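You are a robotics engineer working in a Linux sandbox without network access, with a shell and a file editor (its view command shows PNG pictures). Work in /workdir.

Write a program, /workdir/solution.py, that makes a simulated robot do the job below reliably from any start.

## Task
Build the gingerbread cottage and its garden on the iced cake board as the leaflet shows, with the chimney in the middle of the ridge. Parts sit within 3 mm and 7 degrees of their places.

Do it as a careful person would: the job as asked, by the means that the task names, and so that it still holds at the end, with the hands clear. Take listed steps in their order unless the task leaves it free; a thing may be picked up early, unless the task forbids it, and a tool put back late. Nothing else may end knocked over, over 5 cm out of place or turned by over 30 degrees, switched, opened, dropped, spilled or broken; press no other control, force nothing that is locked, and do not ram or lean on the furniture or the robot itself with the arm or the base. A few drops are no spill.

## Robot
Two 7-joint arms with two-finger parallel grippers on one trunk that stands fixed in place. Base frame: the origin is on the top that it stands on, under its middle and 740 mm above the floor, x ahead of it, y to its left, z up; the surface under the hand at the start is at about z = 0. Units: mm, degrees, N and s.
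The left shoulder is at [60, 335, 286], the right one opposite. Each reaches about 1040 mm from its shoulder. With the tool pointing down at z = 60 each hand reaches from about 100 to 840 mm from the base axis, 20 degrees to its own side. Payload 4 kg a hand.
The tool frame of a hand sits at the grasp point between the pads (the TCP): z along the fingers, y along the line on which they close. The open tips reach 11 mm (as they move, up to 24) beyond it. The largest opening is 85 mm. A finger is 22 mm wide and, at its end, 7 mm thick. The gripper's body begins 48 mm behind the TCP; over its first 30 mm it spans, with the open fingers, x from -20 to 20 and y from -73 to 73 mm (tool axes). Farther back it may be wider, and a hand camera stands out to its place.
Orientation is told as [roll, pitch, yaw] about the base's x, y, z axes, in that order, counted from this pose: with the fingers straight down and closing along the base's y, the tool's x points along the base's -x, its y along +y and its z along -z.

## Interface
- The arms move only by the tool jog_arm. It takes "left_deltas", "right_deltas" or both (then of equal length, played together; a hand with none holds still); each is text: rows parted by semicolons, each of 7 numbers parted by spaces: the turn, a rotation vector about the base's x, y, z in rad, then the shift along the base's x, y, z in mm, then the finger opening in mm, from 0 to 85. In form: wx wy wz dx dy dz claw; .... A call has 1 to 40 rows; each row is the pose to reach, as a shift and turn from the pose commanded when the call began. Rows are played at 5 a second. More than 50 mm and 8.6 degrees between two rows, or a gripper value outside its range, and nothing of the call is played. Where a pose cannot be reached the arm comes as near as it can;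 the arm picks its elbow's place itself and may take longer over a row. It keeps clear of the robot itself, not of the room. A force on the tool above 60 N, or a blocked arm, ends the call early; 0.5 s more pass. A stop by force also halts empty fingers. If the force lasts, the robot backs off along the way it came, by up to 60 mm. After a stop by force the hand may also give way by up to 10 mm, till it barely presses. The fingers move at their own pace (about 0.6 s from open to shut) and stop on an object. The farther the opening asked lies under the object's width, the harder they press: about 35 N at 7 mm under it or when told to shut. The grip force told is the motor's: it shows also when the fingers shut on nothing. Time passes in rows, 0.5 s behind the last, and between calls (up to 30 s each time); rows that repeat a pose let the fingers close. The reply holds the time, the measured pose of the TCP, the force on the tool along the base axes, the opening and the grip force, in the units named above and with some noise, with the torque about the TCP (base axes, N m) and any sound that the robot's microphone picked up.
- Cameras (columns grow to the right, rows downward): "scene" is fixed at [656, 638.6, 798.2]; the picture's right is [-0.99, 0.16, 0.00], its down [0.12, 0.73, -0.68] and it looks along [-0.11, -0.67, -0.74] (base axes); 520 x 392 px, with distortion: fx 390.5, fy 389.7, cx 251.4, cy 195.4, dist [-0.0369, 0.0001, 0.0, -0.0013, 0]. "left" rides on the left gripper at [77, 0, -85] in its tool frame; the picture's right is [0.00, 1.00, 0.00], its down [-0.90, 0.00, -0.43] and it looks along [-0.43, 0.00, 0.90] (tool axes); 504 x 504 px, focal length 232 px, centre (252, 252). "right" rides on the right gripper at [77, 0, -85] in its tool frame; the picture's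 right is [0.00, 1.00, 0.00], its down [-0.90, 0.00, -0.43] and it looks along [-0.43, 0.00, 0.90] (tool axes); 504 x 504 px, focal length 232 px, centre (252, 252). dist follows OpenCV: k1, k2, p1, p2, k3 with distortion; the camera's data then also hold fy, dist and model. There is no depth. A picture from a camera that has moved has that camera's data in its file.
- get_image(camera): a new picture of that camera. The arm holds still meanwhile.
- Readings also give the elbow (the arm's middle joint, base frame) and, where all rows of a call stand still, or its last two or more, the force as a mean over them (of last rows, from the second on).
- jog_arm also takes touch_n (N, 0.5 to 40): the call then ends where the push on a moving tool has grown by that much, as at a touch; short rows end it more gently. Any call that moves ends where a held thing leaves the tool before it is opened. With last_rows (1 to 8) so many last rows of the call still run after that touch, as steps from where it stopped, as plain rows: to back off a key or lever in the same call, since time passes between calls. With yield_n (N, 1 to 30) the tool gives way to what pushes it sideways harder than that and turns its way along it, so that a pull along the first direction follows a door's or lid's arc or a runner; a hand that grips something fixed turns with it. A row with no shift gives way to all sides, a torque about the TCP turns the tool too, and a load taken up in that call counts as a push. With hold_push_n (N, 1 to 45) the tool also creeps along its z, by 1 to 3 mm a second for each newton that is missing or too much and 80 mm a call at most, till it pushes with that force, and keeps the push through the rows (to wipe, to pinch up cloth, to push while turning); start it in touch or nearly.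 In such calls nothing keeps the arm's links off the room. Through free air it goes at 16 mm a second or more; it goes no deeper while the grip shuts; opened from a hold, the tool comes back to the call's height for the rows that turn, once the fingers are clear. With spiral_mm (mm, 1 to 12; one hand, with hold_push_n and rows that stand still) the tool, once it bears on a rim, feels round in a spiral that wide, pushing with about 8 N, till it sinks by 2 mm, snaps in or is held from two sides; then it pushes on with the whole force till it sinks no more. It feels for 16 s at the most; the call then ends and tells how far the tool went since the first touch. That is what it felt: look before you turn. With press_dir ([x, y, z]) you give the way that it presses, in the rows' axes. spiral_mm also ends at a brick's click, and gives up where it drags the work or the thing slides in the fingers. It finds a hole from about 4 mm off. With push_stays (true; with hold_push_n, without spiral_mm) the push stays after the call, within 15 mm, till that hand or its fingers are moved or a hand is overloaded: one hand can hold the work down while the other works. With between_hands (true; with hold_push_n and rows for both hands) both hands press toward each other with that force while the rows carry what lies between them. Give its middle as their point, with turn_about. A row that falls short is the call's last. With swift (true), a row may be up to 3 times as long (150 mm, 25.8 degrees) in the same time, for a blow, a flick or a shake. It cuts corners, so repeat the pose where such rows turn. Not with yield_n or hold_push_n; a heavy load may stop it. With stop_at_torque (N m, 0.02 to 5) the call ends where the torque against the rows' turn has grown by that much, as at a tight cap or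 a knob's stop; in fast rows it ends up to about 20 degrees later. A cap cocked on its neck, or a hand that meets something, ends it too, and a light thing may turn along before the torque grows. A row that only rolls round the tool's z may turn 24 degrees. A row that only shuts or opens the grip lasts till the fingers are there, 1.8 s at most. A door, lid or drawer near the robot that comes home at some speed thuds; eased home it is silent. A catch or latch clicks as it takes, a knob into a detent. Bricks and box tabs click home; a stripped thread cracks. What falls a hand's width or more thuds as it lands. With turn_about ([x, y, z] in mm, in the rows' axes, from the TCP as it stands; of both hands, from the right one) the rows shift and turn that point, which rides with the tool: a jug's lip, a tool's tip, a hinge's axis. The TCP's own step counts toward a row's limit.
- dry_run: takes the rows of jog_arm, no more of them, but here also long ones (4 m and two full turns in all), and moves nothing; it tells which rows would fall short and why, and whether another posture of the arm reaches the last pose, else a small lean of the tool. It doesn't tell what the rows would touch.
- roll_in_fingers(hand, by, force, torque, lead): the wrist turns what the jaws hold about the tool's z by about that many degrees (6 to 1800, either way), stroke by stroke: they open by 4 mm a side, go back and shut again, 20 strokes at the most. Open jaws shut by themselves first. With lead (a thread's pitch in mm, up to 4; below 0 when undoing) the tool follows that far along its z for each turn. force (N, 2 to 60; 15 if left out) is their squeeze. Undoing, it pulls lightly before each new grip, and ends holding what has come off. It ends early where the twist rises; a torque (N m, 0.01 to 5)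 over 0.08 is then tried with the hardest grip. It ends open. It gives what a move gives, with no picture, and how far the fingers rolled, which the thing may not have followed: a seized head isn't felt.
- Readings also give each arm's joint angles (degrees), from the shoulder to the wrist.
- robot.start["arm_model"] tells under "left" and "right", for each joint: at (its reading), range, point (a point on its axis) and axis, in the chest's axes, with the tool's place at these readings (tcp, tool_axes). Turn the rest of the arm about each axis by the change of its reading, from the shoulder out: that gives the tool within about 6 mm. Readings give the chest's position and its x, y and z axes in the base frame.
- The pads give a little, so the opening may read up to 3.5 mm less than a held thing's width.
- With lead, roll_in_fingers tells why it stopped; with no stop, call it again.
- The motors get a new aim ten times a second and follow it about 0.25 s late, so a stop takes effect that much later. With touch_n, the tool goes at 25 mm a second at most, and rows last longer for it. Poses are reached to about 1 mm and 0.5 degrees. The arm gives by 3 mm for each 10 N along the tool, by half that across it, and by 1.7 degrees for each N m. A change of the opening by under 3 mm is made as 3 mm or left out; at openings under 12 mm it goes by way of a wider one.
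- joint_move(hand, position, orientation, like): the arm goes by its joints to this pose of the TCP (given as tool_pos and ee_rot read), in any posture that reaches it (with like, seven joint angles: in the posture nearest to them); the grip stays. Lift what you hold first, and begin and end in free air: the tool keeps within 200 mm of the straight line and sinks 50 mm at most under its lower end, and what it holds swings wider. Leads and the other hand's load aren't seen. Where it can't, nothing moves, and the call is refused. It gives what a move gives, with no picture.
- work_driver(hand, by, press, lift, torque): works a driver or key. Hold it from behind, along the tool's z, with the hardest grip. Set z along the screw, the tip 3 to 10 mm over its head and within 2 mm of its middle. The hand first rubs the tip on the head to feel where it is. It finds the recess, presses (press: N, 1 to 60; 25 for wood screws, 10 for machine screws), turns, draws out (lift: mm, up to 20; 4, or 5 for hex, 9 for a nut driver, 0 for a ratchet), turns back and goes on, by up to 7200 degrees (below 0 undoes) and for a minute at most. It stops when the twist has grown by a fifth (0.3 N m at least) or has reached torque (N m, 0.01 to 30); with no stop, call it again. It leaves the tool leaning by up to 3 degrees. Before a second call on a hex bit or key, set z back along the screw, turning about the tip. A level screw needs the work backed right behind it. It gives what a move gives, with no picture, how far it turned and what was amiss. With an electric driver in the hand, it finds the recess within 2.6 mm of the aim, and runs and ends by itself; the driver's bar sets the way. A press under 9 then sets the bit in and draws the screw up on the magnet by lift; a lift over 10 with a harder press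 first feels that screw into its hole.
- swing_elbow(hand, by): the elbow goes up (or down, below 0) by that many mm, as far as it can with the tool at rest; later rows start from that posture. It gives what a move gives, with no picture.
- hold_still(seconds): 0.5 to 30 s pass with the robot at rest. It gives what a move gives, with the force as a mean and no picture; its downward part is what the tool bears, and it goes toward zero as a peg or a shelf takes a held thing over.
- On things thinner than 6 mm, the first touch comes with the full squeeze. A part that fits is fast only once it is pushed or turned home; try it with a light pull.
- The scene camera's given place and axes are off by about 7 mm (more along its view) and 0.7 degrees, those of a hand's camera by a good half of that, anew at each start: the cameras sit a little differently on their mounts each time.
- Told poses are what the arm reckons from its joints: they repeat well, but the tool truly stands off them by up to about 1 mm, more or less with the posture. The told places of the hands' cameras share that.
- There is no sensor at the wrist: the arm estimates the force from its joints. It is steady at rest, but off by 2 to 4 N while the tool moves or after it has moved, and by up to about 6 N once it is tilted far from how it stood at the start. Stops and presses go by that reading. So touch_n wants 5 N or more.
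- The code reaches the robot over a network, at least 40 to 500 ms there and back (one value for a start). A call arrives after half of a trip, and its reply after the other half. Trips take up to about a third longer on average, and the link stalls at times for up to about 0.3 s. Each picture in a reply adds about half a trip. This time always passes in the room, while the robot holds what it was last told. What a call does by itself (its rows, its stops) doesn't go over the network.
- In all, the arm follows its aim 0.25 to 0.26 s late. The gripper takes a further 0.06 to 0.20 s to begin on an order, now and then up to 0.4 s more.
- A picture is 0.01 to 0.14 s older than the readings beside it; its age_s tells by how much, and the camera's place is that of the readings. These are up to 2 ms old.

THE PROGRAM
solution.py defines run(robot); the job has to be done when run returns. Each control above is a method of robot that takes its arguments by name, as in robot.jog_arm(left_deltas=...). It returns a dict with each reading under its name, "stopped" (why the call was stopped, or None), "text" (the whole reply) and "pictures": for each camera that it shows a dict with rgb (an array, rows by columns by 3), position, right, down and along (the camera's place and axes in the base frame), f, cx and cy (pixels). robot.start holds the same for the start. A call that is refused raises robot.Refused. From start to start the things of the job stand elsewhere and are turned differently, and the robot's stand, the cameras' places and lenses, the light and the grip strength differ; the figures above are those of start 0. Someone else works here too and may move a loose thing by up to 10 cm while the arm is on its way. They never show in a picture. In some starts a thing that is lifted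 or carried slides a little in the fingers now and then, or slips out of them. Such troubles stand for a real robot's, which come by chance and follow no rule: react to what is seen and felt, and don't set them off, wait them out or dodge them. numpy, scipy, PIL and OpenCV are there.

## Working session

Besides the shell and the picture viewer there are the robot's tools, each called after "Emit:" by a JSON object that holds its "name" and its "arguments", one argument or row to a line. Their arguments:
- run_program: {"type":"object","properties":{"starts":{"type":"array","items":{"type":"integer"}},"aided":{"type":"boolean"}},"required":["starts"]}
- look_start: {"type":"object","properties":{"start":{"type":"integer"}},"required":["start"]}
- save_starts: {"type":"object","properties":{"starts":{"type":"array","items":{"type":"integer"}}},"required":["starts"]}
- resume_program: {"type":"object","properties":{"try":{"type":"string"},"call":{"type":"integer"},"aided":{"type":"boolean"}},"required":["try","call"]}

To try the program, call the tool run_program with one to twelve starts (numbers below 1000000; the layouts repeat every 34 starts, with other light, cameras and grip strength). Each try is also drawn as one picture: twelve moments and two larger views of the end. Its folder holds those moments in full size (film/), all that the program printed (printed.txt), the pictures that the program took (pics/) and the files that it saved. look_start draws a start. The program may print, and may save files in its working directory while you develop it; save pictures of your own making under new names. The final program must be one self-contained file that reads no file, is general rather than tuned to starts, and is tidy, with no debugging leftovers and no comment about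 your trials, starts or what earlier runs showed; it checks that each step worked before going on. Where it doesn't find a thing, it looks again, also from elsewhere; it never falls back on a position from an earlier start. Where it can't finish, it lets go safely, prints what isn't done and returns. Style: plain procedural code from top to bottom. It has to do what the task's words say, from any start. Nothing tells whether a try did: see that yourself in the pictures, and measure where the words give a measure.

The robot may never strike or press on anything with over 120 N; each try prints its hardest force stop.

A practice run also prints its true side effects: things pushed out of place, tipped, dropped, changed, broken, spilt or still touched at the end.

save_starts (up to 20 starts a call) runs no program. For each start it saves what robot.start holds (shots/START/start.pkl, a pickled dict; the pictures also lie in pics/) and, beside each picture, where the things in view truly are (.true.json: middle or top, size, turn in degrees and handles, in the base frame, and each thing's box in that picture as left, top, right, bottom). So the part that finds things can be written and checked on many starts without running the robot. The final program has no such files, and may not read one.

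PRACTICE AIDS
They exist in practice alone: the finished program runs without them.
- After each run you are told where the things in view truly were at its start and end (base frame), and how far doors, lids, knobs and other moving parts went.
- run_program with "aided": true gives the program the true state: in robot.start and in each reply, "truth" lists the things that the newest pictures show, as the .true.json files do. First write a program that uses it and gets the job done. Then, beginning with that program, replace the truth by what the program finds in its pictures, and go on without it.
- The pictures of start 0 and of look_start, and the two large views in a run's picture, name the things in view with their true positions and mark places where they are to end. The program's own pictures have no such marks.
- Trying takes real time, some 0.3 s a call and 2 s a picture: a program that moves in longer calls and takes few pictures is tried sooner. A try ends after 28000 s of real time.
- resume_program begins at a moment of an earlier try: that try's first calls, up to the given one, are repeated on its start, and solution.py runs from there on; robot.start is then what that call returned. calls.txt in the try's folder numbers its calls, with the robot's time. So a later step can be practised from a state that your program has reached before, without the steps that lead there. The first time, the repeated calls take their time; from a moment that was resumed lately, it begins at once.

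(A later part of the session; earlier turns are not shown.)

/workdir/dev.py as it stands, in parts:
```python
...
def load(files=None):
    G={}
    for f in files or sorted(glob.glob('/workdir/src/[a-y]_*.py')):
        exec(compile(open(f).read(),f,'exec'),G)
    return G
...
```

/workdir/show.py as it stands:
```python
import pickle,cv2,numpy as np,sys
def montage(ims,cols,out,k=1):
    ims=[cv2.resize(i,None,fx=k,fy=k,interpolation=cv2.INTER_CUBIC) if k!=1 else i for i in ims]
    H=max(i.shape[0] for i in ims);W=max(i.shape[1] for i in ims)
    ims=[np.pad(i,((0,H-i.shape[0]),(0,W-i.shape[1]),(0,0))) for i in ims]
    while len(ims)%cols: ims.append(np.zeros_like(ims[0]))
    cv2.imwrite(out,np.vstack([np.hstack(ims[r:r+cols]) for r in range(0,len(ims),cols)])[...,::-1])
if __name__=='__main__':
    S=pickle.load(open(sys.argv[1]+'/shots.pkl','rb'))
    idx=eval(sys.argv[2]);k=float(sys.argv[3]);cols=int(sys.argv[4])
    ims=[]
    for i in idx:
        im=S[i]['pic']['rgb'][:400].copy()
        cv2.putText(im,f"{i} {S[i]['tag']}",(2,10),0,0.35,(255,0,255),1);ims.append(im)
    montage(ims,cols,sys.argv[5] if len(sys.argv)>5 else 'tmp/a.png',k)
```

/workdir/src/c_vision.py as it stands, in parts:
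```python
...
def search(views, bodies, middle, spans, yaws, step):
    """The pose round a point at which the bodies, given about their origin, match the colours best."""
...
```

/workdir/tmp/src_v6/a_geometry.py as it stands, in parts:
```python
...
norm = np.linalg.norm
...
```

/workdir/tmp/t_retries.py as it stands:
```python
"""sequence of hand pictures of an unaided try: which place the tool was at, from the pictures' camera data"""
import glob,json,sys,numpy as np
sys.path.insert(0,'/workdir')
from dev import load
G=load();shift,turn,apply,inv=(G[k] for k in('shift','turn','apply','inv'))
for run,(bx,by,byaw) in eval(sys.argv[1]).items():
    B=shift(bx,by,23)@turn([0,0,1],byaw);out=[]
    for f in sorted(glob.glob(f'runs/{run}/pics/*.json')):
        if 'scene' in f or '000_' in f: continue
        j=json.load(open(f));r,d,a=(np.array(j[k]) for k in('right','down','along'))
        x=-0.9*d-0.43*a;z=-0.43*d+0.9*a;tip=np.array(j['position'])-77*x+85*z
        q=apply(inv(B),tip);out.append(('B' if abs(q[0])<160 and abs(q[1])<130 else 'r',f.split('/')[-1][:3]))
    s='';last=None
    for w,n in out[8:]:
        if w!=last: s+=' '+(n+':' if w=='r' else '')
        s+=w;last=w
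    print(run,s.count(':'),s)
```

View /workdir/runs/024_start146/film.png

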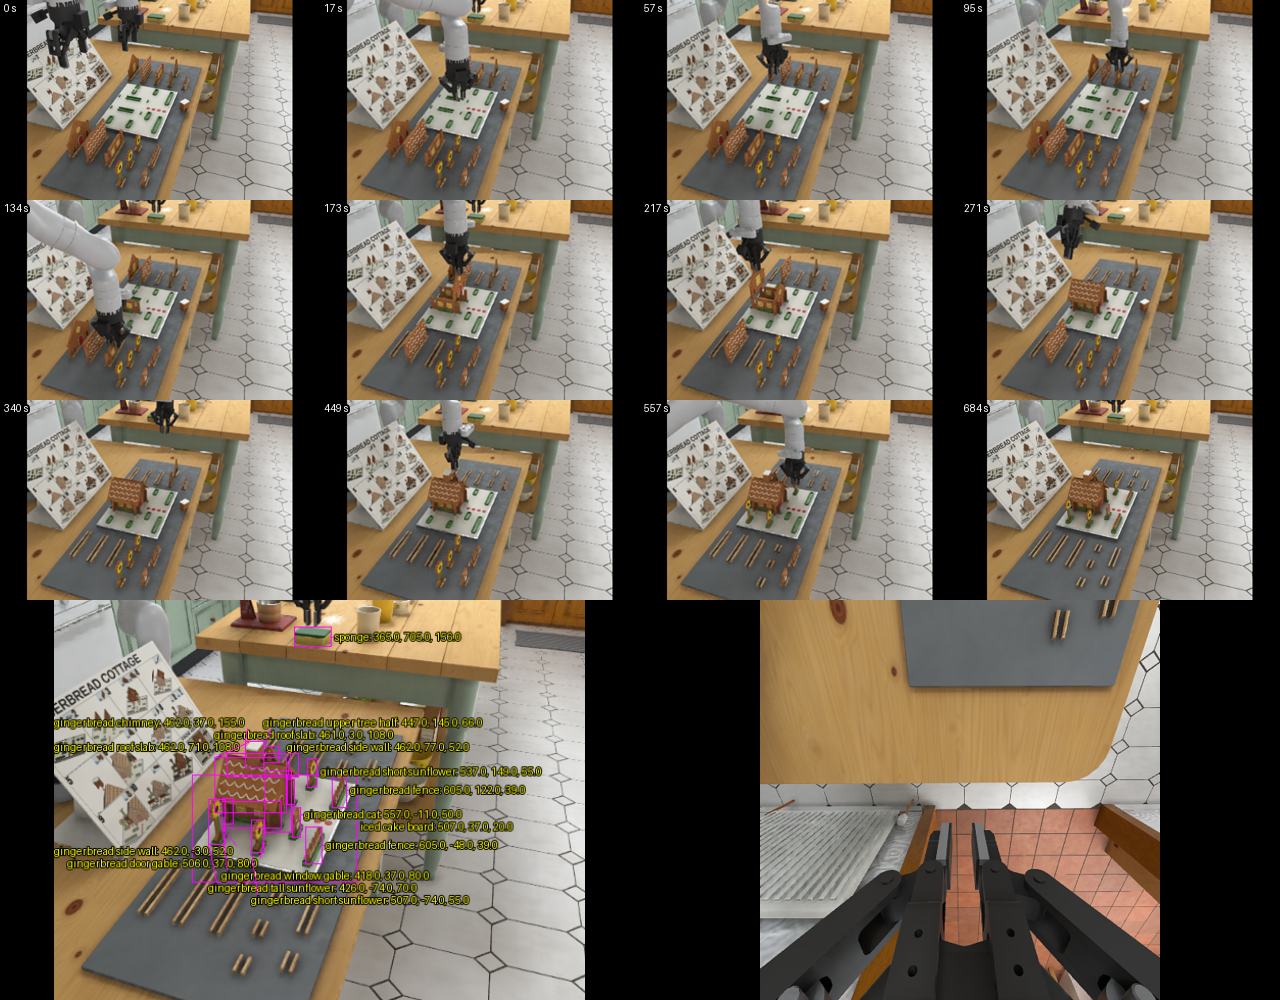

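```bash
cd /workdir && python3 tmp/t_retries.py "{'024_start137':(494,-87,2),'024_start138':(507,-63,91),'024_start140':(509,137,90),'024_start141':(549,-3,-170),'024_start143':(496,35,90),'024_start145':(494,-56,90),'024_start146':(507,37,90),'024_start148':(502,19,91),'024_start150':(516,36,91),'024_start153':(497,111,91),'024_start154':(548,-28,-2),'024_start155':(500,-55,90)}"
python3 - <<'E'
import numpy as np
# start 154: place errors against the board's angle within its rounding
P={'w1':((589,15),(40,45)),'w2':((509,18),(-40,45)),'d':((548,-27),(0,1)),'g':((550,61),(0,89)),'l':((658,29),(108,60)),'t':((437,54),(-112,80)),'s1':((436,-25),(-112,0)),'s2':((659,-61),(112,-30)),'c':((498,-77),(-48,-50)),'f1':((460,-124),(-85,-98)),'f2':((630,-129),(85,-98)),'h':((549,18),(0,45))}
for yaw in (-2.5,-2,-1.75,-1.5):
    a=np.radians(yaw);R=np.array([[np.cos(a),-np.sin(a)],[np.sin(a),np.cos(a)]])
    e={k:np.linalg.norm(np.array(t)-(548,-28)-R@q) for k,(t,q) in P.items()}
    print(yaw,'rms %.2f'%np.sqrt(np.mean(np.square(list(e.values())))),{k:round(float(v),1) for k,v in e.items()})
E
grep -n "def montage" -A12 show.py; ls runs/024_start146/pics | grep png | tail -70 | tr '\n' ' '
```

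```text
024_start137 15  042:rrr BBB 067:rr BBB 086:rr BBBBB 119:rr BBBBB 142:rr BBBB 168:rr BBBB 192:rrrr BBB 223:rr BB 240:rrr BBBB 262:rrr BB 281:rrr BBB 308:rr BBB 325:rr BBB 346:rr BBB 369:rrr BBB
024_start138 16  044:rrr BBB 072:rr BBB 093:rr BBBBB 119:rr BBBBB 142:rr BBBB 171:rr BBBB 195:rrrr BBB 224:rr BB 243:rrr BBBB 265:rrr BBB 287:rr BBB 308:rr BBB 332:rr BBB 353:rr BB 371:rrr BB 394:r
024_start140 16  037:rrr BBB 069:rr BBB 095:rr BBBBB 123:rr BBBBB 146:rr BBBB 175:rr BBBB 199:rrrr BBB 227:rr BB 251:rrr BBBBB 281:rr BB 296:rrr BBB 318:rr BBB 339:rr BBB 366:rr BB 387:rrr BB 406:r
024_start141 16  042:rrr BBB 067:rr BBB 092:rr BBBBB 118:rr BBBBB 143:rr BBBB 170:rr BBBB 200:rrrr BBB 228:rr BB 248:rrr BBBB 269:rrr BB 289:rrr BBB 312:rr BBB 329:rr BBB 353:rr BB 367:rrr BB 390:r
024_start143 19  042:rrr BBB 070:rr BBB 088:rrrr BBB 113:rrrr BBB 140:rr BBBBB 164:rr BBBBB 186:rr BBBB 213:rr BBBB 240:r BB 246:rrrrrrr BBB 294:rr BB 309:rrr BBBB 332:rrr BB 351:rrr BBB 370:rr BBB 394:rr BBB 414:rr BBB 437:rr BBB 454:r
024_start145 16  042:rrr BBB 072:rr BBB 091:rr BBBBB 116:rr BBBBB 142:rr BBBB 167:rr BBBB 191:rrrrrrrrrrrr BBB 301:rr BB 315:rrr BBBB 336:rrr BB 356:rrr BBB 379:rr BBB 396:rr BBB 417:rr BBB 440:rr BB 458:r
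024_start146 17  041:rrr BBB 068:rr BBB 089:rr BBBBB 115:rr BBBBB 142:rr BBBB 170:rr BBBB 197:r BBB 212:r BBB 225:rr BB 242:rrr BBBBB 268:rr BB 288:rrr BBB 307:rr BBB 332:rr BBB 353:rr BB 372:rrr BB 395:r
024_start148 18  042:rrr BBB 069:rr BBB 088:rr BBBBB 114:rr BBBBB 137:rr BBBB 164:rr BB 181:rrrr BBBB 217:r B 221:rrr BBB 247:rr BB 264:rrr BBBBB 290:rr BBB 307:rr BBBB 328:r BBB 341:rr BBB 364:rr BB 385:rrr BB 404:r
024_start150 16  042:rrr BBB 072:rr BBBBB 100:rr BBBBB 125:rr BBBBB 148:rr BBBB 173:rr BBBB 198:rrrr BBB 226:rr BBB 248:rr BBBB 270:rrr BBB 292:rr BBB 308:rr BBB 336:rr BBB 359:rr BB 378:rrr BB 397:r
024_start153 17  039:rrr BBB 061:rrrr BBB 091:rr BBB 110:rr BBBBB 135:rr BBBBB 158:rr BBBB 185:rr BBBBB 211:rrrrrrrr BBBB 268:rr BB 283:rrr BBBBB 308:rr BB 323:rrr BBB 346:rr BBB 365:rr BBB 386:rr BBB 409:rr BB 428:r
024_start154 17  041:rrr BBB 069:rr BBB 090:rr BBBBB 117:rr BBBBB 140:rr BBBB 168:rr BB 182:rrrr BBBB 214:rrrr BBB 240:rr BB 257:rrr BBBBB 283:rr BBB 300:rr BBB 324:rr BBB 341:rr BBB 362:rr BB 381:rrr BB 400:r
024_start155 17  044:rrr BBB 073:rr BBB 095:rr BBBBB 120:rr BBBBB 143:rr BBB 165:rrrr BBBB 197:rr BBBB 221:rrrr BBB 247:rr BBB 269:rr BBBBB 293:rr BB 308:rrr BBB 331:rr BBB 352:rr BBB 373:rr BB 392:rrr BB 415:r
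-2.5 rms 1.86 {'w1': 0.9, 'w2': 1.2, 'd': 0.0, 'g': 1.9, 'l': 1.8, 't': 3.8, 's1': 1.9, 's2': 1.9, 'c': 1.1, 'f1': 2.2, 'f2': 1.5, 'h': 1.4}
-2 rms 1.12 {'w1': 0.8, 'w2': 0.7, 'd': 0.0, 'g': 1.1, 'l': 0.8, 't': 2.6, 's1': 0.9, 's2': 0.9, 'c': 0.8, 'f1': 1.1, 'f2': 0.5, 'h': 1.2}
-1.75 rms 0.83 {'w1': 0.8, 'w2': 0.4, 'd': 0.0, 'g': 0.7, 'l': 0.4, 't': 2.0, 's1': 0.4, 's2': 0.4, 'c': 0.7, 'f1': 0.6, 'f2': 0.5, 'h': 1.1}
-1.5 rms 0.72 {'w1': 1.0, 'w2': 0.2, 'd': 0.0, 'g': 0.3, 'l': 0.5, 't': 1.4, 's1': 0.1, 's2': 0.2, 'c': 0.8, 'f1': 0.5, 'f2': 0.9, 'h': 1.0}
2:def montage(ims,cols,out,k=1):
3-    ims=[cv2.resize(i,None,fx=k,fy=k,interpolation=cv2.INTER_CUBIC) if k!=1 else i for i in ims]
4-    H=max(i.shape[0] for i in ims);W=max(i.shape[1] for i in ims)
5-    ims=[np.pad(i,((0,H-i.shape[0]),(0,W-i.shape[1]),(0,0))) for i in ims]
6-    while len(ims)%cols: ims.append(np.zeros_like(ims[0]))
7-    cv2.imwrite(out,np.vstack([np.hstack(ims[r:r+cols]) for r in range(0,len(ims),cols)])[...,::-1])
8-if __name__=='__main__':
9-    S=pickle.load(open(sys.argv[1]+'/shots.pkl','rb'))
10-    idx=eval(sys.argv[2]);k=float(sys.argv[3]);cols=int(sys.argv[4])
11-    ims=[]
12-    for i in idx:
13-        im=S[i]['pic']['rgb'][:400].copy()
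14-        cv2.putText(im,f"{i} {S[i]['tag']}",(2,10),0,0.35,(255,0,255),1);ims.append(im)
110_right.png 115_left.png 124_left.png 127_left.png 131_left.png 133_left.png 135_left.png 140_left.png 142_left.png 147_left.png 150_left.png 154_left.png 156_left.png 162_left.png 170_right.png 177_right.png 180_right.png 183_right.png 185_right.png 192_right.png 197_left.png 199_left.png 201_left.png 203_left.png 212_left.png 215_left.png 218_left.png 223_left.png 225_left.png 231_left.png 235_left.png 238_left.png 242_left.png 244_left.png 249_left.png 252_left.png 255_left.png 257_left.png 259_left.png 264_left.png 268_right.png 277_right.png 280_right.png 283_right.png 288_right.png 290_right.png 294_right.png 297_right.png 300_right.png 305_right.png 307_right.png 315_right.png 318_right.png 322_right.png 328_right.png 332_right.png 341_right.png 344_right.png 347_right.png 351_right.png 353_right.png 362_right.png 365_right.png 368_right.png 372_right.png 376_left.png 385_left.png 388_left.png 391_left.png 395_left.png 
```

```bash
cd /workdir && python3 - <<'E'
import cv2,glob
from show import montage
def g(r,n):
    f=glob.glob(f'runs/024_start{r}/pics/{n}_*.png')[0]
    im=cv2.imread(f)[...,::-1].copy();cv2.putText(im,f'{r} {n}',(4,14),0,0.5,(255,0,255),1);return im[:420]
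montage([g(146,n) for n in('238','264','395')],3,'tmp/m146.png')
import os
for r in (143,145,153,148):
    print(r,' '.join(os.path.basename(f)[:5] for f in sorted(glob.glob(f'runs/024_start{r}/pics/*.png'))))
E
```

```text
143 000_l 000_r 000_s 007_s 010_r 013_r 016_r 021_r 026_l 029_l 032_l 037_l 042_l 045_l 052_l 057_l 060_l 065_l 070_r 075_r 079_r 082_r 085_r 088_r 091_r 096_r 100_r 104_r 107_r 111_r 113_r 117_r 121_r 126_r 130_r 133_r 137_r 140_r 144_r 148_r 151_r 153_r 155_r 160_r 164_l 169_l 172_l 175_l 177_l 180_l 184_l 186_l 191_l 194_l 197_l 200_l 206_l 213_r 220_r 223_r 226_r 229_r 235_r 240_l 242_l 244_l 246_l 255_l 258_l 260_l 263_l 268_l 279_l 282_l 285_l 291_l 294_l 298_l 301_l 304_l 309_l 313_l 317_l 321_l 324_l 326_l 328_l 332_l 337_r 341_r 344_r 347_r 351_r 354_r 358_r 361_r 364_r 368_r 370_r 379_r 384_r 387_r 391_r 394_r 402_r 405_r 408_r 412_r 414_r 423_r 426_r 429_r 433_r 437_l 441_l 445_l 447_l 450_l 454_l
145 000_l 000_r 000_s 007_s 010_r 013_r 015_r 021_r 026_l 029_l 031_l 037_l 042_l 045_l 055_l 059_l 062_l 067_l 072_r 077_r 081_r 084_r 089_r 091_r 096_r 099_r 103_r 105_r 107_r 112_r 116_l 121_l 124_l 128_l 130_l 132_l 137_l 142_l 146_l 150_l 153_l 155_l 162_l 167_r 171_r 174_r 178_r 180_r 186_r 191_l 193_l 195_l 220_l 223_l 225_l 250_l 271_l 274_l 277_l 281_l 288_l 291_l 294_l 298_l 301_l 305_l 308_l 311_l 315_l 318_l 322_l 325_l 328_l 330_l 332_l 336_l 341_r 345_r 348_r 352_r 356_r 358_r 366_r 370_r 373_r 377_r 379_r 383_r 386_r 390_r 394_r 396_r 404_r 407_r 410_r 415_r 417_r 425_r 428_r 431_r 435_r 440_l 448_l 451_l 454_l 458_l
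153 000_l 000_r 000_s 007_s 010_r 013_r 016_r 021_r 027_l 030_l 033_l 035_l 039_l 041_l 046_l 051_l 054_l 058_l 061_l 064_l 069_l 074_l 078_l 081_l 086_l 091_r 096_r 100_r 103_r 108_r 110_r 115_r 118_r 122_r 124_r 126_r 131_r 135_l 140_l 143_l 147_l 149_l 151_l 155_l 158_l 162_l 168_l 171_l 173_l 180_l 185_r 189_r 192_r 195_r 198_r 200_r 206_r 211_l 213_l 215_l 224_l 230_l 233_l 238_l 249_l 254_l 258_l 261_l 265_l 268_l 272_l 275_l 278_l 283_l 285_l 289_l 292_l 295_l 298_l 300_l 304_l 308_r 312_r 316_r 319_r 323_r 325_r 334_r 337_r 340_r 344_r 346_r 350_r 356_r 359_r 363_r 365_r 374_r 377_r 380_r 384_r 386_r 395_r 398_r 401_r 405_r 409_l 418_l 421_l 424_l 428_l
148 000_l 000_r 000_s 007_s 010_r 012_r 015_r 021_r 026_l 029_l 031_l 037_l 042_l 044_l 052_l 056_l 059_l 064_l 069_r 074_r 078_r 081_r 086_r 088_r 093_r 097_r 100_r 102_r 104_r 109_r 114_l 119_l 122_l 125_l 128_l 130_l 134_l 137_l 141_l 145_l 148_l 150_l 157_l 164_r 171_r 174_r 177_r 181_r 184_r 191_r 197_r 201_r 204_r 206_r 212_r 217_l 219_l 221_l 223_l 234_l 237_l 240_l 245_l 247_l 253_l 257_l 260_l 264_l 266_l 271_l 274_l 277_l 279_l 281_l 285_l 290_r 294_r 298_r 301_r 305_r 307_r 311_r 315_r 318_r 322_r 324_r 328_r 332_r 335_r 339_r 341_r 351_r 355_r 358_r 362_r 364_r 374_r 378_r 381_r 385_r 389_l 393_l 396_l 399_l 404_l
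```

View /workdir/tmp/m146.png

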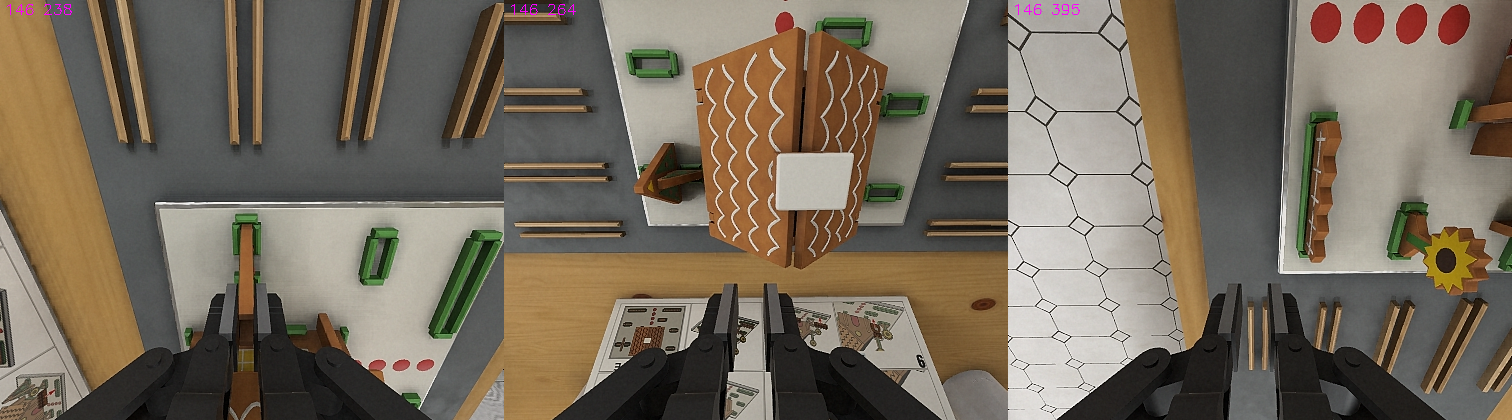

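```bash
cd /workdir && python3 - <<'E'
import cv2,glob,os
from show import montage
def g(r,n):
    f=glob.glob(f'runs/024_start{r}/pics/{n}_*.png')[0]
    im=cv2.imread(f)[...,::-1].copy();im=cv2.resize(im[:420],None,fx=0.62,fy=0.62,interpolation=cv2.INTER_AREA);cv2.putText(im,f'{r} {n}',(4,14),0,0.5,(255,0,255),1);return im
L=[(143,n) for n in('075','079','082','085','088','104','107','111','113','137')]+[(153,n) for n in('046','051','054','058','061')]+[(145,n) for n in('195','220','225','250','271','274','277','281','288','298')]
montage([g(*x) for x in L],5,'tmp/m143.png')
for r in (154,155):
    print(r,' '.join(os.path.basename(f)[:5] for f in sorted(glob.glob(f'runs/024_start{r}/pics/*.png')))[150:400])
E
sed -n '78,92p;103,114p' runs/024_start143/calls.txt | cut -c1-200; echo; sed -n '50,62p' runs/024_start153/calls.txt | cut -c1-200
```

```text
154 099_r 103_r 105_r 107_r 112_r 117_l 122_l 125_l 128_l 131_l 133_l 138_l 140_l 145_l 151_l 154_l 156_l 163_l 168_r 172_r 176_r 179_r 182_r 185_r 190_r 194_r 197_r 201_r 203_r 209_r 214_l 216_l 218_l 227_l 230_l 233_l 238_l 240_l 247_l 250_l 253_l 257_
155 103_r 106_r 109_r 111_r 115_r 120_l 125_l 128_l 132_l 134_l 136_l 141_l 143_l 152_l 156_l 159_l 161_l 165_l 168_l 172_l 177_l 180_l 183_l 186_l 192_l 197_r 201_r 205_r 208_r 210_r 216_r 221_l 223_l 225_l 234_l 237_l 241_l 245_l 247_l 254_l 259_l 262_
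78 188.8 s jog_arm
79 189.0 s get_image
80 191.2 s jog_arm
81 197.1 s jog_arm
82 197.3 s get_image
83 199.1 s jog_arm
84 201.1 s jog_arm
85 201.4 s get_image
86 203.5 s jog_arm
87 204.9 s jog_arm
88 205.2 s get_image
89 211.5 s jog_arm
90 211.8 s get_image
91 213.6 s jog_arm
92 215.6 s jog_arm
103 238.5 s jog_arm
104 238.8 s get_image
105 240.5 s jog_arm
106 242.5 s jog_arm
107 242.8 s get_image
108 244.6 s jog_arm
109 246.7 s jog_arm
110 249.8 s jog_arm
111 250.0 s get_image
112 255.8 s jog_arm
113 256.1 s get_image
114 259.1 s jog_arm

50 128.9 s jog_arm
51 129.2 s get_image
52 132.1 s jog_arm
53 135.0 s jog_arm
54 136.3 s jog_arm
55 136.6 s get_image
56 138.5 s jog_arm
57 144.4 s jog_arm
58 144.7 s get_image
59 146.4 s jog_arm
60 148.3 s jog_arm
61 148.5 s get_image
62 150.2 s jog_arm
```

View /workdir/tmp/m143.png

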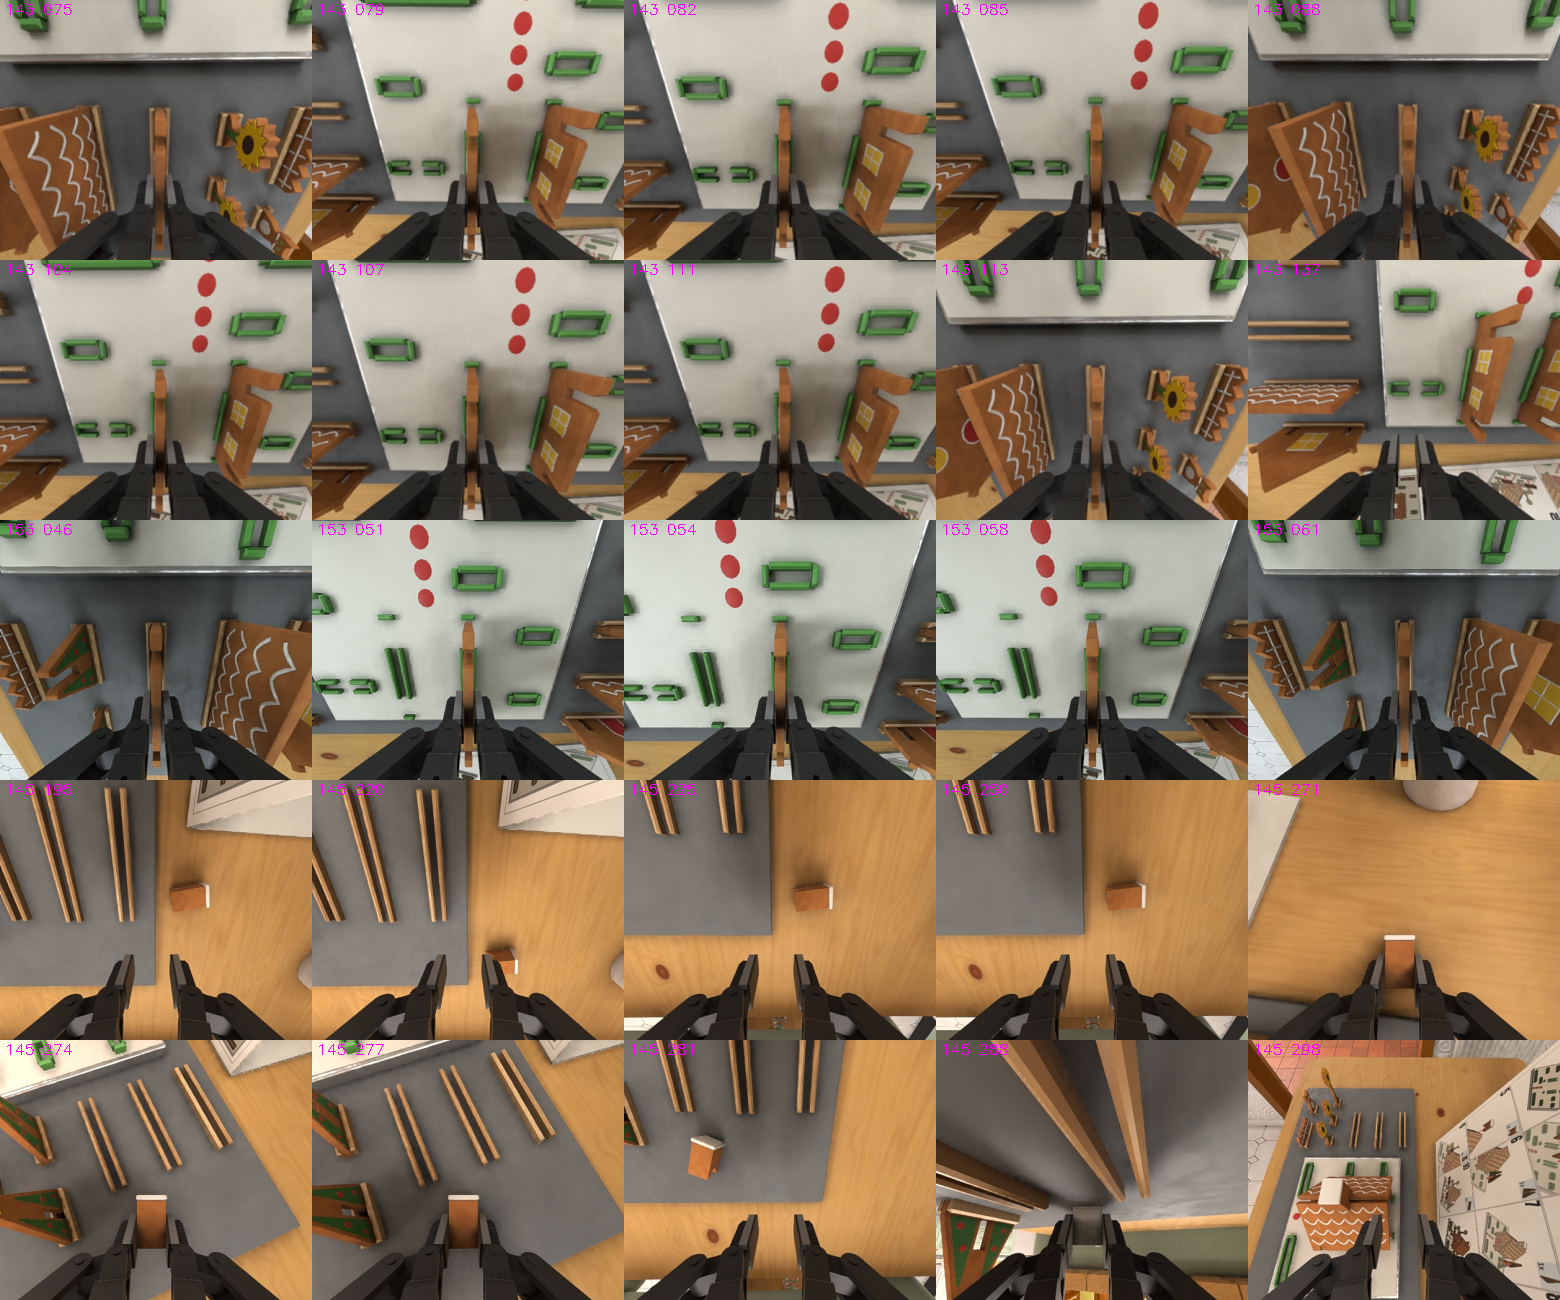

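```bash
cd /workdir && sed -n '190,275p' runs/024_start145/calls.txt | awk '{printf "%s:%s:%s ", $1,$2,substr($4,1,3)}'; echo; grep -n -i "squeeze\|grasp\|grip" src/z_dev.py | head; grep -h -i "squeeze" runs/02[0-1]_start*/log.txt runs/01[5-9]_start*/log.txt | head -20
```

```text
190:402.0:get 191:406.8:jog 192:410.3:joi 193:412.4:jog 194:415.2:jog 195:416.6:jog 196:417.8:jog 197:418.9:jog 198:420.1:jog 199:421.3:jog 200:422.4:jog 201:423.6:jog 202:424.8:jog 203:425.9:jog 204:427.1:jog 205:428.3:jog 206:429.4:jog 207:430.6:jog 208:431.8:jog 209:432.9:jog 210:434.1:jog 211:435.7:jog 212:446.8:jog 213:446.9:get 214:451.7:jog 215:455.5:joi 216:457.7:jog 217:460.5:jog 218:461.7:jog 219:462.9:jog 220:464.0:jog 221:465.2:jog 222:466.7:jog 223:467.9:jog 224:469.1:jog 225:470.2:jog 226:471.4:jog 227:472.6:jog 228:473.8:jog 229:474.9:jog 230:476.3:jog 231:477.5:jog 232:479.0:jog 233:479.1:get 234:480.7:jog 235:485.2:jog 236:485.3:get 237:486.7:jog 238:488.4:jog 239:488.5:get 240:489.9:jog 241:491.9:jog 242:496.1:jog 243:496.2:get 244:501.2:jog 245:504.0:jog 246:505.2:jog 247:506.3:jog 248:507.5:jog 249:507.6:get 250:509.2:jog 251:516.0:jog 252:516.1:get 253:517.5:jog 254:519.3:jog 255:519.4:get 256:520.8:jog 257:522.6:jog 258:525.5:jog 259:525.6:get 260:530.0:jog 261:530.1:get 262:532.7:jog 263:535.5:jog 264:536.7:jog 265:536.8:get 266:538.5:jog 267:547.0:jog 268:547.1:get 269:548.6:jog 270:550.4:jog 271:550.5:get 272:552.0:jog 273:553.9:jog 274:556.8:jog 275:556.8:get 
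39:                    if h + '_deltas' in k and DEV['job'] and any(p['on'] == h for p in DEV['job']['parts']) and r[h + '_grasp_force'] < 1.5: say('  LOWGRIP', r[h + '_grasp_force'], r[h + '_finger_gap'])
57:    if job is DEV['job']: say('PLAN', parts[0]['kind'], r and (r['hand'], base, 'tilt %.0f w %s cost %.0f' % (np.degrees(np.arccos(-r['grip'][2, 2])), r['width'], r['cost'])), 't', job['reply']['t'], 'real %.0f' % (time.time() - DEV['t0']))
60:    say('  watch', r, 'slid', untwist(inv(plan['taken']) @ p['held']), 'off', untwist(inv(seat_of(job, plan)) @ p['pose']), 'aside %.1f' % (inv(job[plan['base']]['pose'] @ plan['goal']) @ seat_of(job, plan))[0, 3], true_of(p), 'F', job['reply'][plan['hand'] + '_grasp_force'])
70:hook('squeeze', lambda r, job, h, w: say('  squeeze', r, round(job[h]['opening'], 2), job['reply'][h + '_finger_gap'], job['reply'][h + '_grasp_force']))
38   squeeze True 6.45 6.8 2.3
58   squeeze True 6.45 6.8 2.9
74   squeeze True 6.5 7.2 3.0
96   squeeze True 6.5 7.2 2.7
118   squeeze True 6.5 7.2 3.1
140   squeeze True 6.5 7.2 3.7
174   squeeze True 22.5 23.6 3.1
38   squeeze True 6.45 6.7 2.8
58   squeeze True 6.45 7.0 2.4
74   squeeze True 6.5 7.0 2.5
96   squeeze True 6.5 7.0 3.1
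116   squeeze True 6.5 7.0 3.3
138   squeeze True 6.5 7.0 3.2
172   squeeze True 22.5 23.7 2.9
38   squeeze True 6.45 6.7 2.8
60   squeeze True 6.4 6.7 3.0
76   squeeze True 6.5 7.0 3.0
98   squeeze True 6.5 7.0 3.5
120   squeeze True 6.5 7.0 3.5
142   squeeze True 6.5 7.0 3.0
```

```bash
cd /workdir && sed -n 830,985p solution.py
```

```text
    pixels = middle + np.stack(np.meshgrid(*[np.arange(-half, half + 1)] * 2), -1)
    directions, best = rays(view, pixels.reshape(-1, 2)), (-np.inf, poses[0], 0.0)
    for pose in poses:
        colours = cast([dict(pose=pose, prisms=CHIMNEY)], eye, directions)[2].reshape(pixels.shape[:2])
        pattern = np.dstack([colours == 'brown', colours == 'snow']).astype(np.float32)
        _, score, _, corner = cv2.minMaxLoc(cv2.matchTemplate(window, pattern, cv2.TM_CCORR))
        if score > best[0]:
            height = apply(pose, (0, 0, 20))[2] - eye[2]
            a, b = (ray * height / ray[2] for ray in rays(view, [middle, middle + corner - margin]))
            best = (score, shift(*(b - a)) @ pose, score / max(pattern.sum(), 1))
    return best[1:]


def examine(job, hand, part, spot):
    """Looks at a resting part from a spot and tells whether it is there."""
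    travel(job, hand, spot)
    view = look(job, hand)
    if part['on'] == 'table':
        locate(job, 'rack', view)
        return spot_chimney(job, view)
    slack = (2, 1, 0.3, 1.5, 0.5, 0.7) if part['on'] == 'rack' else (1.5, 1, 1, 3, 1, 1)
    return locate(job, part['on'], view) and refit(job, part, view, part['pose'], slack)


def survey(job):
    """Looks over the table from one place after another, and closely at whatever may be the chimney."""
    chimney = job['chimney']
    for x, y in [(x, y) for x in (130, 230, 30) for y in (330, 140, 480, -330, -140, -480)]:
        hand = 'left' if y > 0 else 'right'
        tool = overhead(job, hand, apply(job['rack']['pose'], (x, y, 220)))
        if room_at(job, hand, tool) < 2:
            continue
        travel(job, hand, tool)
        view = look(job, hand)
        locate(job, 'board', view)
        if locate(job, 'rack', view) and spot_chimney(job, view, 0.85):
            chimney['on'] = 'table'
            if examine(job, hand, chimney, vantages(job, hand, chimney, tool)[0]):
                return
            chimney['on'] = 'lost'
    raise RuntimeError('the chimney could not be found')


# ---------------------------------------------------------------- choosing a hand and a grip

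def grips_of(part):
    """The ways to hold a part: the tool's pose in the part's frame, the width between the pads and a cost."""
    kind = part['kind']
    if kind == 'chimney':
        stances = [(tilt, height, 14.5, (height - 27) / 2) for tilt in (0, 20, -20) for height in (27, 37)]
        stances += [(side * tilt, 31, 20, 0) for side in (1, -1) for tilt in (35, 45, 55, 70, 90)]
        stances += [(side * tilt, height, 26, 12) for side in (1, -1) for tilt in (70, 90) for height in (31, 39)]
        stances += [(side * tilt, 17, 20, 0) for side in (1, -1) for tilt in (125, 145)]
        ways = [(yaw, 32 if yaw % 180 else 24, *stance) for yaw in (0, 90, 180, 270) for stance in stances]
    else:
        ways = [(yaw, THICK, tilt, KINDS[kind][2] + 9 + abs(tilt) / 9, 14.5, 0)
                for yaw in (0, 180) for tilt in (0, 12, -12, 24, -24, 36, -36)]
    if kind == 'cat':
        ways += [(yaw, 26, tilt, 44, 14.5, 0) for yaw in (90, 270) for tilt in (0, 15, -15)]
    return [(shift(z=height) @ turn(Z, yaw) @ turn(Y, tilt) @ shift(z=back) @ DOWN, width,
             cost + abs(tilt) / 4 + (3 if width > 30 else 0))
            for yaw, width, tilt, height, back, cost in ways]


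def goals_of(kind, place):
    """The poses on the board at which a part may be let go, each with a cost."""
    if kind == 'roof slab':
        return [(on_roof(np.sign(place[0, 3]), lean), (33 - lean) / 1.5) for lean in (33, 25, 17)]
    return [(place, 0.0), (place @ HALF, 0.0)]


def heights_of(kind):
    """How far above its place a part hangs clear, and at which heights it has just entered what guides it."""
    if 'gable' in kind:
        return 66, 50, 21
    return {'upper tree half': (74, 58, 25), 'roof slab': (22, 6), 'chimney': (18,)}.get(kind, (16,))


def make_plan(job, parts, base, goals, heights):
    """The best way to bring one of the parts to one of the goals, which are given on the board or in the rack."""
    options = []
    for part in parts:
        for grip, width, grip_cost in grips_of(part):
            for goal, goal_cost in goals:
                pick, leave = part['pose'] @ grip, job[base]['pose'] @ goal @ grip
                if max(pick[2, 2], leave[2, 2]) > -0.4:
                    continue
                for hand in HANDS:
                    ends = [pick, shift(z=70) @ pick, leave, shift(z=heights[0] + 50) @ leave]
                    room = min(room_at(job, hand, tool) for tool in ends)
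                    rival = rest_pose(other_than(hand))[:2, 3]
                    away = min(norm(tool[:2, 3] - back * tool[:2, 2] - rival) for tool in ends for back in (0, WRIST))
                    if room > 2 and away > 210:
                        cost = grip_cost + goal_cost + 60 / room + (3 if job[hand]['parked'] else 0)
                        cost += max(-HANDS[hand] * pick[1, 3], 0) / 25 + 40 * max(-leave[2, 0] - 0.45, 0)
                        options.append(dict(cost=cost, hand=hand, part=part, grip=grip, width=width, base=base, goal=goal,
                                            heights=heights))
    best = None
    for option in sorted(options, key=lambda option: option['cost']):
        if best and option['cost'] > best['cost']:
            break
        hand = [dict(pose=np.eye(4), prisms=gripper_prisms(option['width'] + 7))]
        ends = [option['part']['pose'] @ option['grip'], job[base]['pose'] @ option['goal'] @ option['grip']]
        gap = clearance(hand, [shift(z=z) @ tool for tool in ends for z in (0, 25, 50)], scenery(job, option['part']), 12)
        option['cost'] += 60 / max(gap, 0.01) - 5
        if gap > 2 and (not best or option['cost'] < best['cost']):
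            best = option
    return best


def stops_for(job, part):
    """Free places in the rack's frame where a part can wait: between rails, or on the mat for the chimney.

    A chimney that stands on its head is laid on its side."""
    if part['kind'] == 'chimney':
        pose = part['pose'] if part['pose'][2, 2] > -0.5 else turn(Y, 88.4)
        rest = inv(shift(pose[0, 3], pose[1, 3], dots_of([dict(part, pose=pose)])[:, 2].min())) @ pose
        stops = [shift(x, y) @ turn(Z, yaw) @ rest for x in (40, 120) for y in (370, -370) for yaw in range(0, 360, 30)]
    else:
        stops = [other['home'] @ flip for other in job['parts'] for flip in (np.eye(4), HALF)
                 if other['kind'] != 'chimney' and KINDS[other['kind']][1] >= 120]
    others = [body for body in scenery(job, part) if body is not job['rack']]
    return [stop for stop in stops if distance(others, dots_of([dict(part, pose=job['rack']['pose'] @ stop)]), 15) == 15]


def plan_by_way_of_rack(job, part, goals, heights):
    """A plan that sets the part down where it can be taken again for one of the goals."""
    stops = []
    for stop in stops_for(job, part):
        waiting = dict(part, pose=job['rack']['pose'] @ stop)
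        later = dict(job, parts=[waiting if other is part else other for other in job['parts']])
        plan = make_plan(later, [waiting], 'board', goals, heights)
        if plan:
            stops.append((stop, plan['cost']))
    return make_plan(job, [part], 'rack', stops, (18,))


# ---------------------------------------------------------------- taking and placing

def top_of(body):
    return dots_of([body])[:, 2].max()


def squeeze(job, hand, width):
    """Shuts the fingers just enough for a light hold, for gingerbread breaks under a full one."""
    unders = (0.5, 0.55, 0.6, 0.65, 0.7, 0.7, 0.75) if width == THICK else (0.3, 0.6, 0.9, 1.2, 1.5, 1.8, 2.2, 2.6)
    for under in unders:
        set_fingers(job, hand, width - under)
        if job['reply'][hand + '_grasp_force'] > (1.4 if under == unders[-1] else 2.2):
            return True
        set_fingers(job, hand, width + 7)
    return False


def take(job, plan):
    """Looks at the part from close by, grips it and lifts it, and tells whether that worked."""
```

```bash
cd /workdir && python3 - <<'E'
import glob,re,collections
C=collections.defaultdict(list)
for f in sorted(glob.glob('runs/0*_start*/log.txt')):
    for l in open(f):
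        m=re.search(r'squeeze (\w+) ([\d.]+) ([\d.]+) ([-\d.]+)',l)
        if m and float(m[2])>15: C[round(float(m[2])/8)].append((f[5:18].split('/')[0],m[1],m[2],m[3],m[4]))
for k,v in C.items():
    print(k,len(v),collections.Counter((x[1],x[2]) for x in v).most_common())
    print([x for x in v if x[1]=='False' or float(x[2])%8<6.1][:40])
E
python3 - <<'E'
import glob
# number of finger calls in a row (1.1-1.2 s each) in the unaided runs
for f in sorted(glob.glob('/workdir/runs/02[24]_start*/calls.txt')):
    L=[l.split() for l in open(f) if l[0].isdigit()]
    t=[float(x[1]) for x in L];out=[];n=0
    for i in range(1,len(L)):
        if L[i][3]=='jog_arm' and t[i]-t[i-1]<1.75: n+=1
        else:
            if n>=7: out.append((L[i][0],n))
            n=0
    print(f.split('/')[3],out)
E
```

```text
4 7 [(('True', '30.8'), 3), (('True', '30.5'), 2), (('True', '30.2'), 1), (('True', '31.4'), 1)]
[]
3 118 [(('True', '23.1'), 29), (('True', '25.1'), 28), (('True', '23.4'), 18), (('True', '22.8'), 17), (('True', '24.8'), 13), (('True', '22.5'), 9), (('True', '22.2'), 3), (('True', '24.5'), 1)]
[('014_start1', 'True', '25.1', '25.9', '2.3'), ('015_start11', 'True', '24.8', '26.0', '2.5'), ('015_start12', 'True', '25.1', '25.9', '3.1'), ('015_start14', 'True', '24.8', '25.9', '2.3'), ('015_start15', 'True', '25.1', '26.1', '2.3'), ('015_start18', 'True', '25.1', '26.0', '3.1'), ('015_start19', 'True', '25.1', '25.8', '2.6'), ('015_start6', 'True', '24.8', '26.1', '3.6'), ('016_start13', 'True', '25.1', '25.9', '3.2'), ('016_start16', 'True', '25.1', '25.9', '2.8'), ('017_start1', 'True', '25.1', '25.9', '2.5'), ('017_start17', 'True', '24.8', '26.0', '2.4'), ('017_start20', 'True', '25.1', '25.9', '2.8'), ('017_start22', 'True', '25.1', '26.0', '2.8'), ('017_start29',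 'True', '25.1', '26.1', '2.3'), ('017_start30', 'True', '25.1', '26.0', '2.5'), ('017_start8', 'True', '25.1', '26.0', '2.5'), ('017_start9', 'True', '24.5', '26.1', '3.1'), ('018_start15', 'True', '24.8', '26.1', '2.4'), ('018_start15', 'True', '24.8', '26.1', '2.9'), ('018_start21', 'True', '24.8', '25.9', '2.4'), ('018_start23', 'True', '25.1', '26.0', '2.8'), ('018_start24', 'True', '25.1', '26.0', '2.7'), ('018_start25', 'True', '25.1', '25.9', '3.4'), ('018_start26', 'True', '25.1', '25.8', '2.7'), ('018_start27', 'True', '25.1', '26.0', '3.2'), ('018_start28', 'True', '25.1', '25.9', '3.0'), ('018_start32', 'True', '25.1', '26.0', '2.5'), ('018_start33', 'True', '24.8', '26.0', '3.3'), ('019_start34', 'True', '24.8', '26.0', '2.4'), ('019_start35', 'True', '25.1', '26.0', '2.6'), ('019_start39', 'True', '25.1', '26.1', '2.6'), ('019_start41', 'True', '25.1', '25.8', '2.6'), ('019_start42', 'True', '25.1', '26.0', '3.3'), ('019_start47', 'True', '25.1', '25.9', '2.4'), ('019_start49', 'True', '24.8', '25.9', '2.4'), ('019_start52', 'True', '24.8', '25.5', '2.8'), ('019_start56', 'True', '25.1', '26.0', '2.5'), ('019_start63', 'True', '24.8', '25.9', '2.6'), ('019_start64', 'True', '24.8', '26.0', '2.3')]
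022_start102 [('181', 13), ('203', 7), ('308', 7), ('330', 7)]
022_start105 []
022_start108 [('251', 7), ('370', 7)]
022_start110 [('293', 7)]
022_start113 []
022_start115 []
022_start117 [('207', 7), ('321', 7), ('343', 7), ('365', 7), ('389', 7)]
022_start118 [('181', 8), ('202', 7), ('323', 9), ('345', 7)]
022_start122 [('187', 7)]
022_start124 [('176', 7)]
022_start131 [('172', 9), ('194', 7), ('286', 7)]
022_start132 []
024_start137 [('174', 7)]
024_start138 [('175', 7)]
024_start140 [('61', 7), ('179', 7), ('203', 9), ('309', 11), ('331', 7)]
024_start141 [('180', 7)]
024_start143 []
024_start145 [('183', 17), ('212', 17), ('233', 15)]
024_start146 []
024_start148 [('199', 7), ('309', 7), ('331', 7)]
024_start150 [('179', 7), ('303', 7)]
024_start153 []
024_start154 []
024_start155 []
```

```bash
cd /workdir && python3 - <<'E'
import json,glob,numpy as np,cv2
from show import montage
ims=[]
for n in ('193','195','220','223','225','250','271'):
    f=glob.glob(f'runs/024_start145/pics/{n}_*.json')[0]
    j=json.load(open(f));r,d,a=(np.array(j[k]) for k in('right','down','along'))
    x=-0.9*d-0.43*a;z=-0.43*d+0.9*a;tip=np.array(j['position'])-77*x+85*z
    im=cv2.imread(f[:-4]+'png')[...,::-1].copy()
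    print(n,tip.round(),z.round(2),r.round(2))
    cv2.putText(im,n,(4,14),0,0.5,(255,0,255),1);ims.append(im[:440])
montage(ims,4,'tmp/m145.png',0.75)
E
```

```text
193 [338. 265. 105.] [-0. -0. -1.] [-1.  0.  0.]
195 [339. 265. 104.] [-0. -0. -1.] [-1.  0.  0.]
220 [339. 264. 105.] [ 0. -0. -1.] [-1.    0.01 -0.  ]
223 [378. 265. 105.] [ 0. -0. -1.] [-1.    0.01 -0.  ]
225 [329. 355. 105.] [ 0. -0. -1.] [-1. -0. -0.]
250 [330. 355. 105.] [ 0.  0. -1.] [-1.  0. -0.]
271 [304. 312.  30.] [-0.59 -0.08 -0.8 ] [-0.13  0.99 -0.  ]
```

View /workdir/tmp/m145.png

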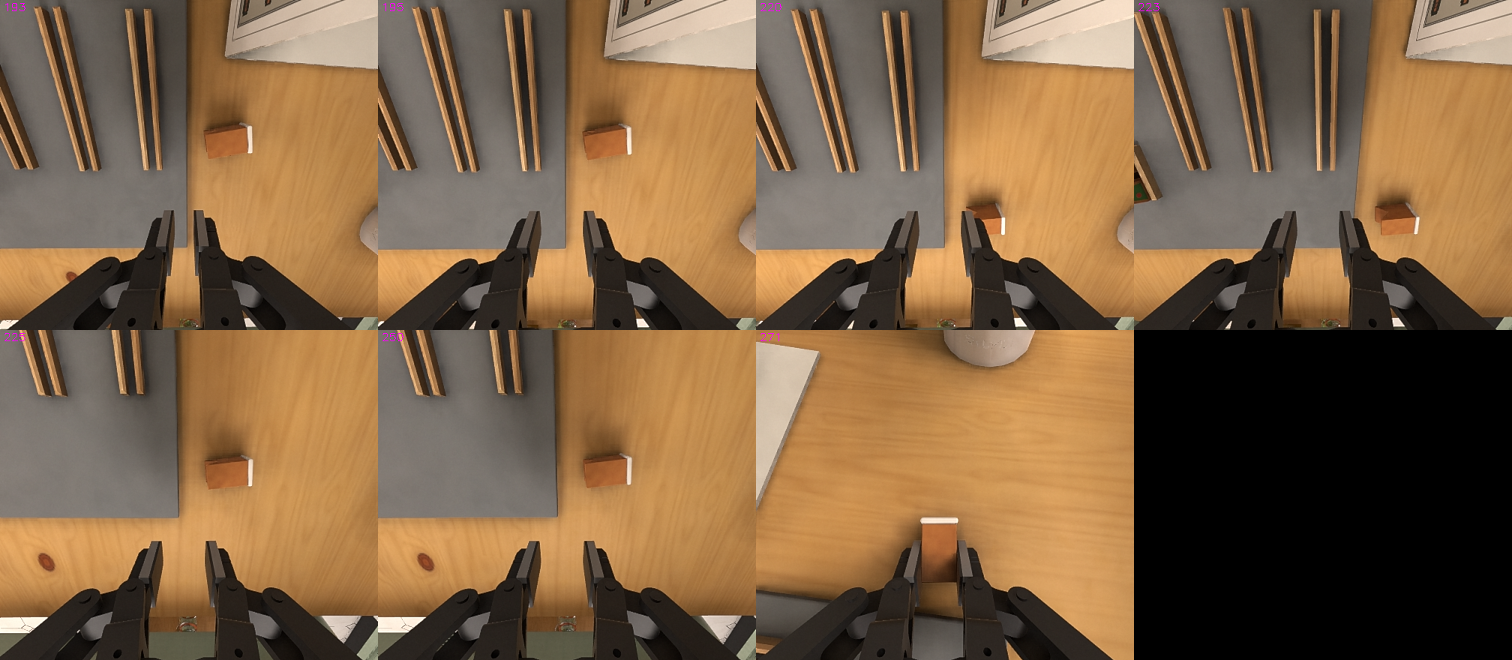

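```bash
cd /workdir && diff -r src tmp/src_v6; sed -i 's/ if width == THICK else (0.3, 0.6, 0.9, 1.2, 1.5, 1.8, 2.2, 2.6)/ if width == THICK else np.arange(0.3, 3.7, 0.3)/' src/g_task.py && ./build.sh final && diff solution.py tmp/solution_final_022.py; python3 -m pyflakes solution.py 2>/dev/null; python3 -c "
import solution, numpy as np; print(np.arange(0.3,3.7,0.3))"; cp solution.py tmp/solution_final_025.py
```

```text
1231 solution.py
975c975
<     unders = (0.5, 0.55, 0.6, 0.65, 0.7, 0.7, 0.75) if width == THICK else np.arange(0.3, 3.7, 0.3)
---
>     unders = (0.5, 0.55, 0.6, 0.65, 0.7, 0.7, 0.75) if width == THICK else (0.3, 0.6, 0.9, 1.2, 1.5, 1.8, 2.2, 2.6)
[0.3 0.6 0.9 1.2 1.5 1.8 2.1 2.4 2.7 3.  3.3 3.6]
```

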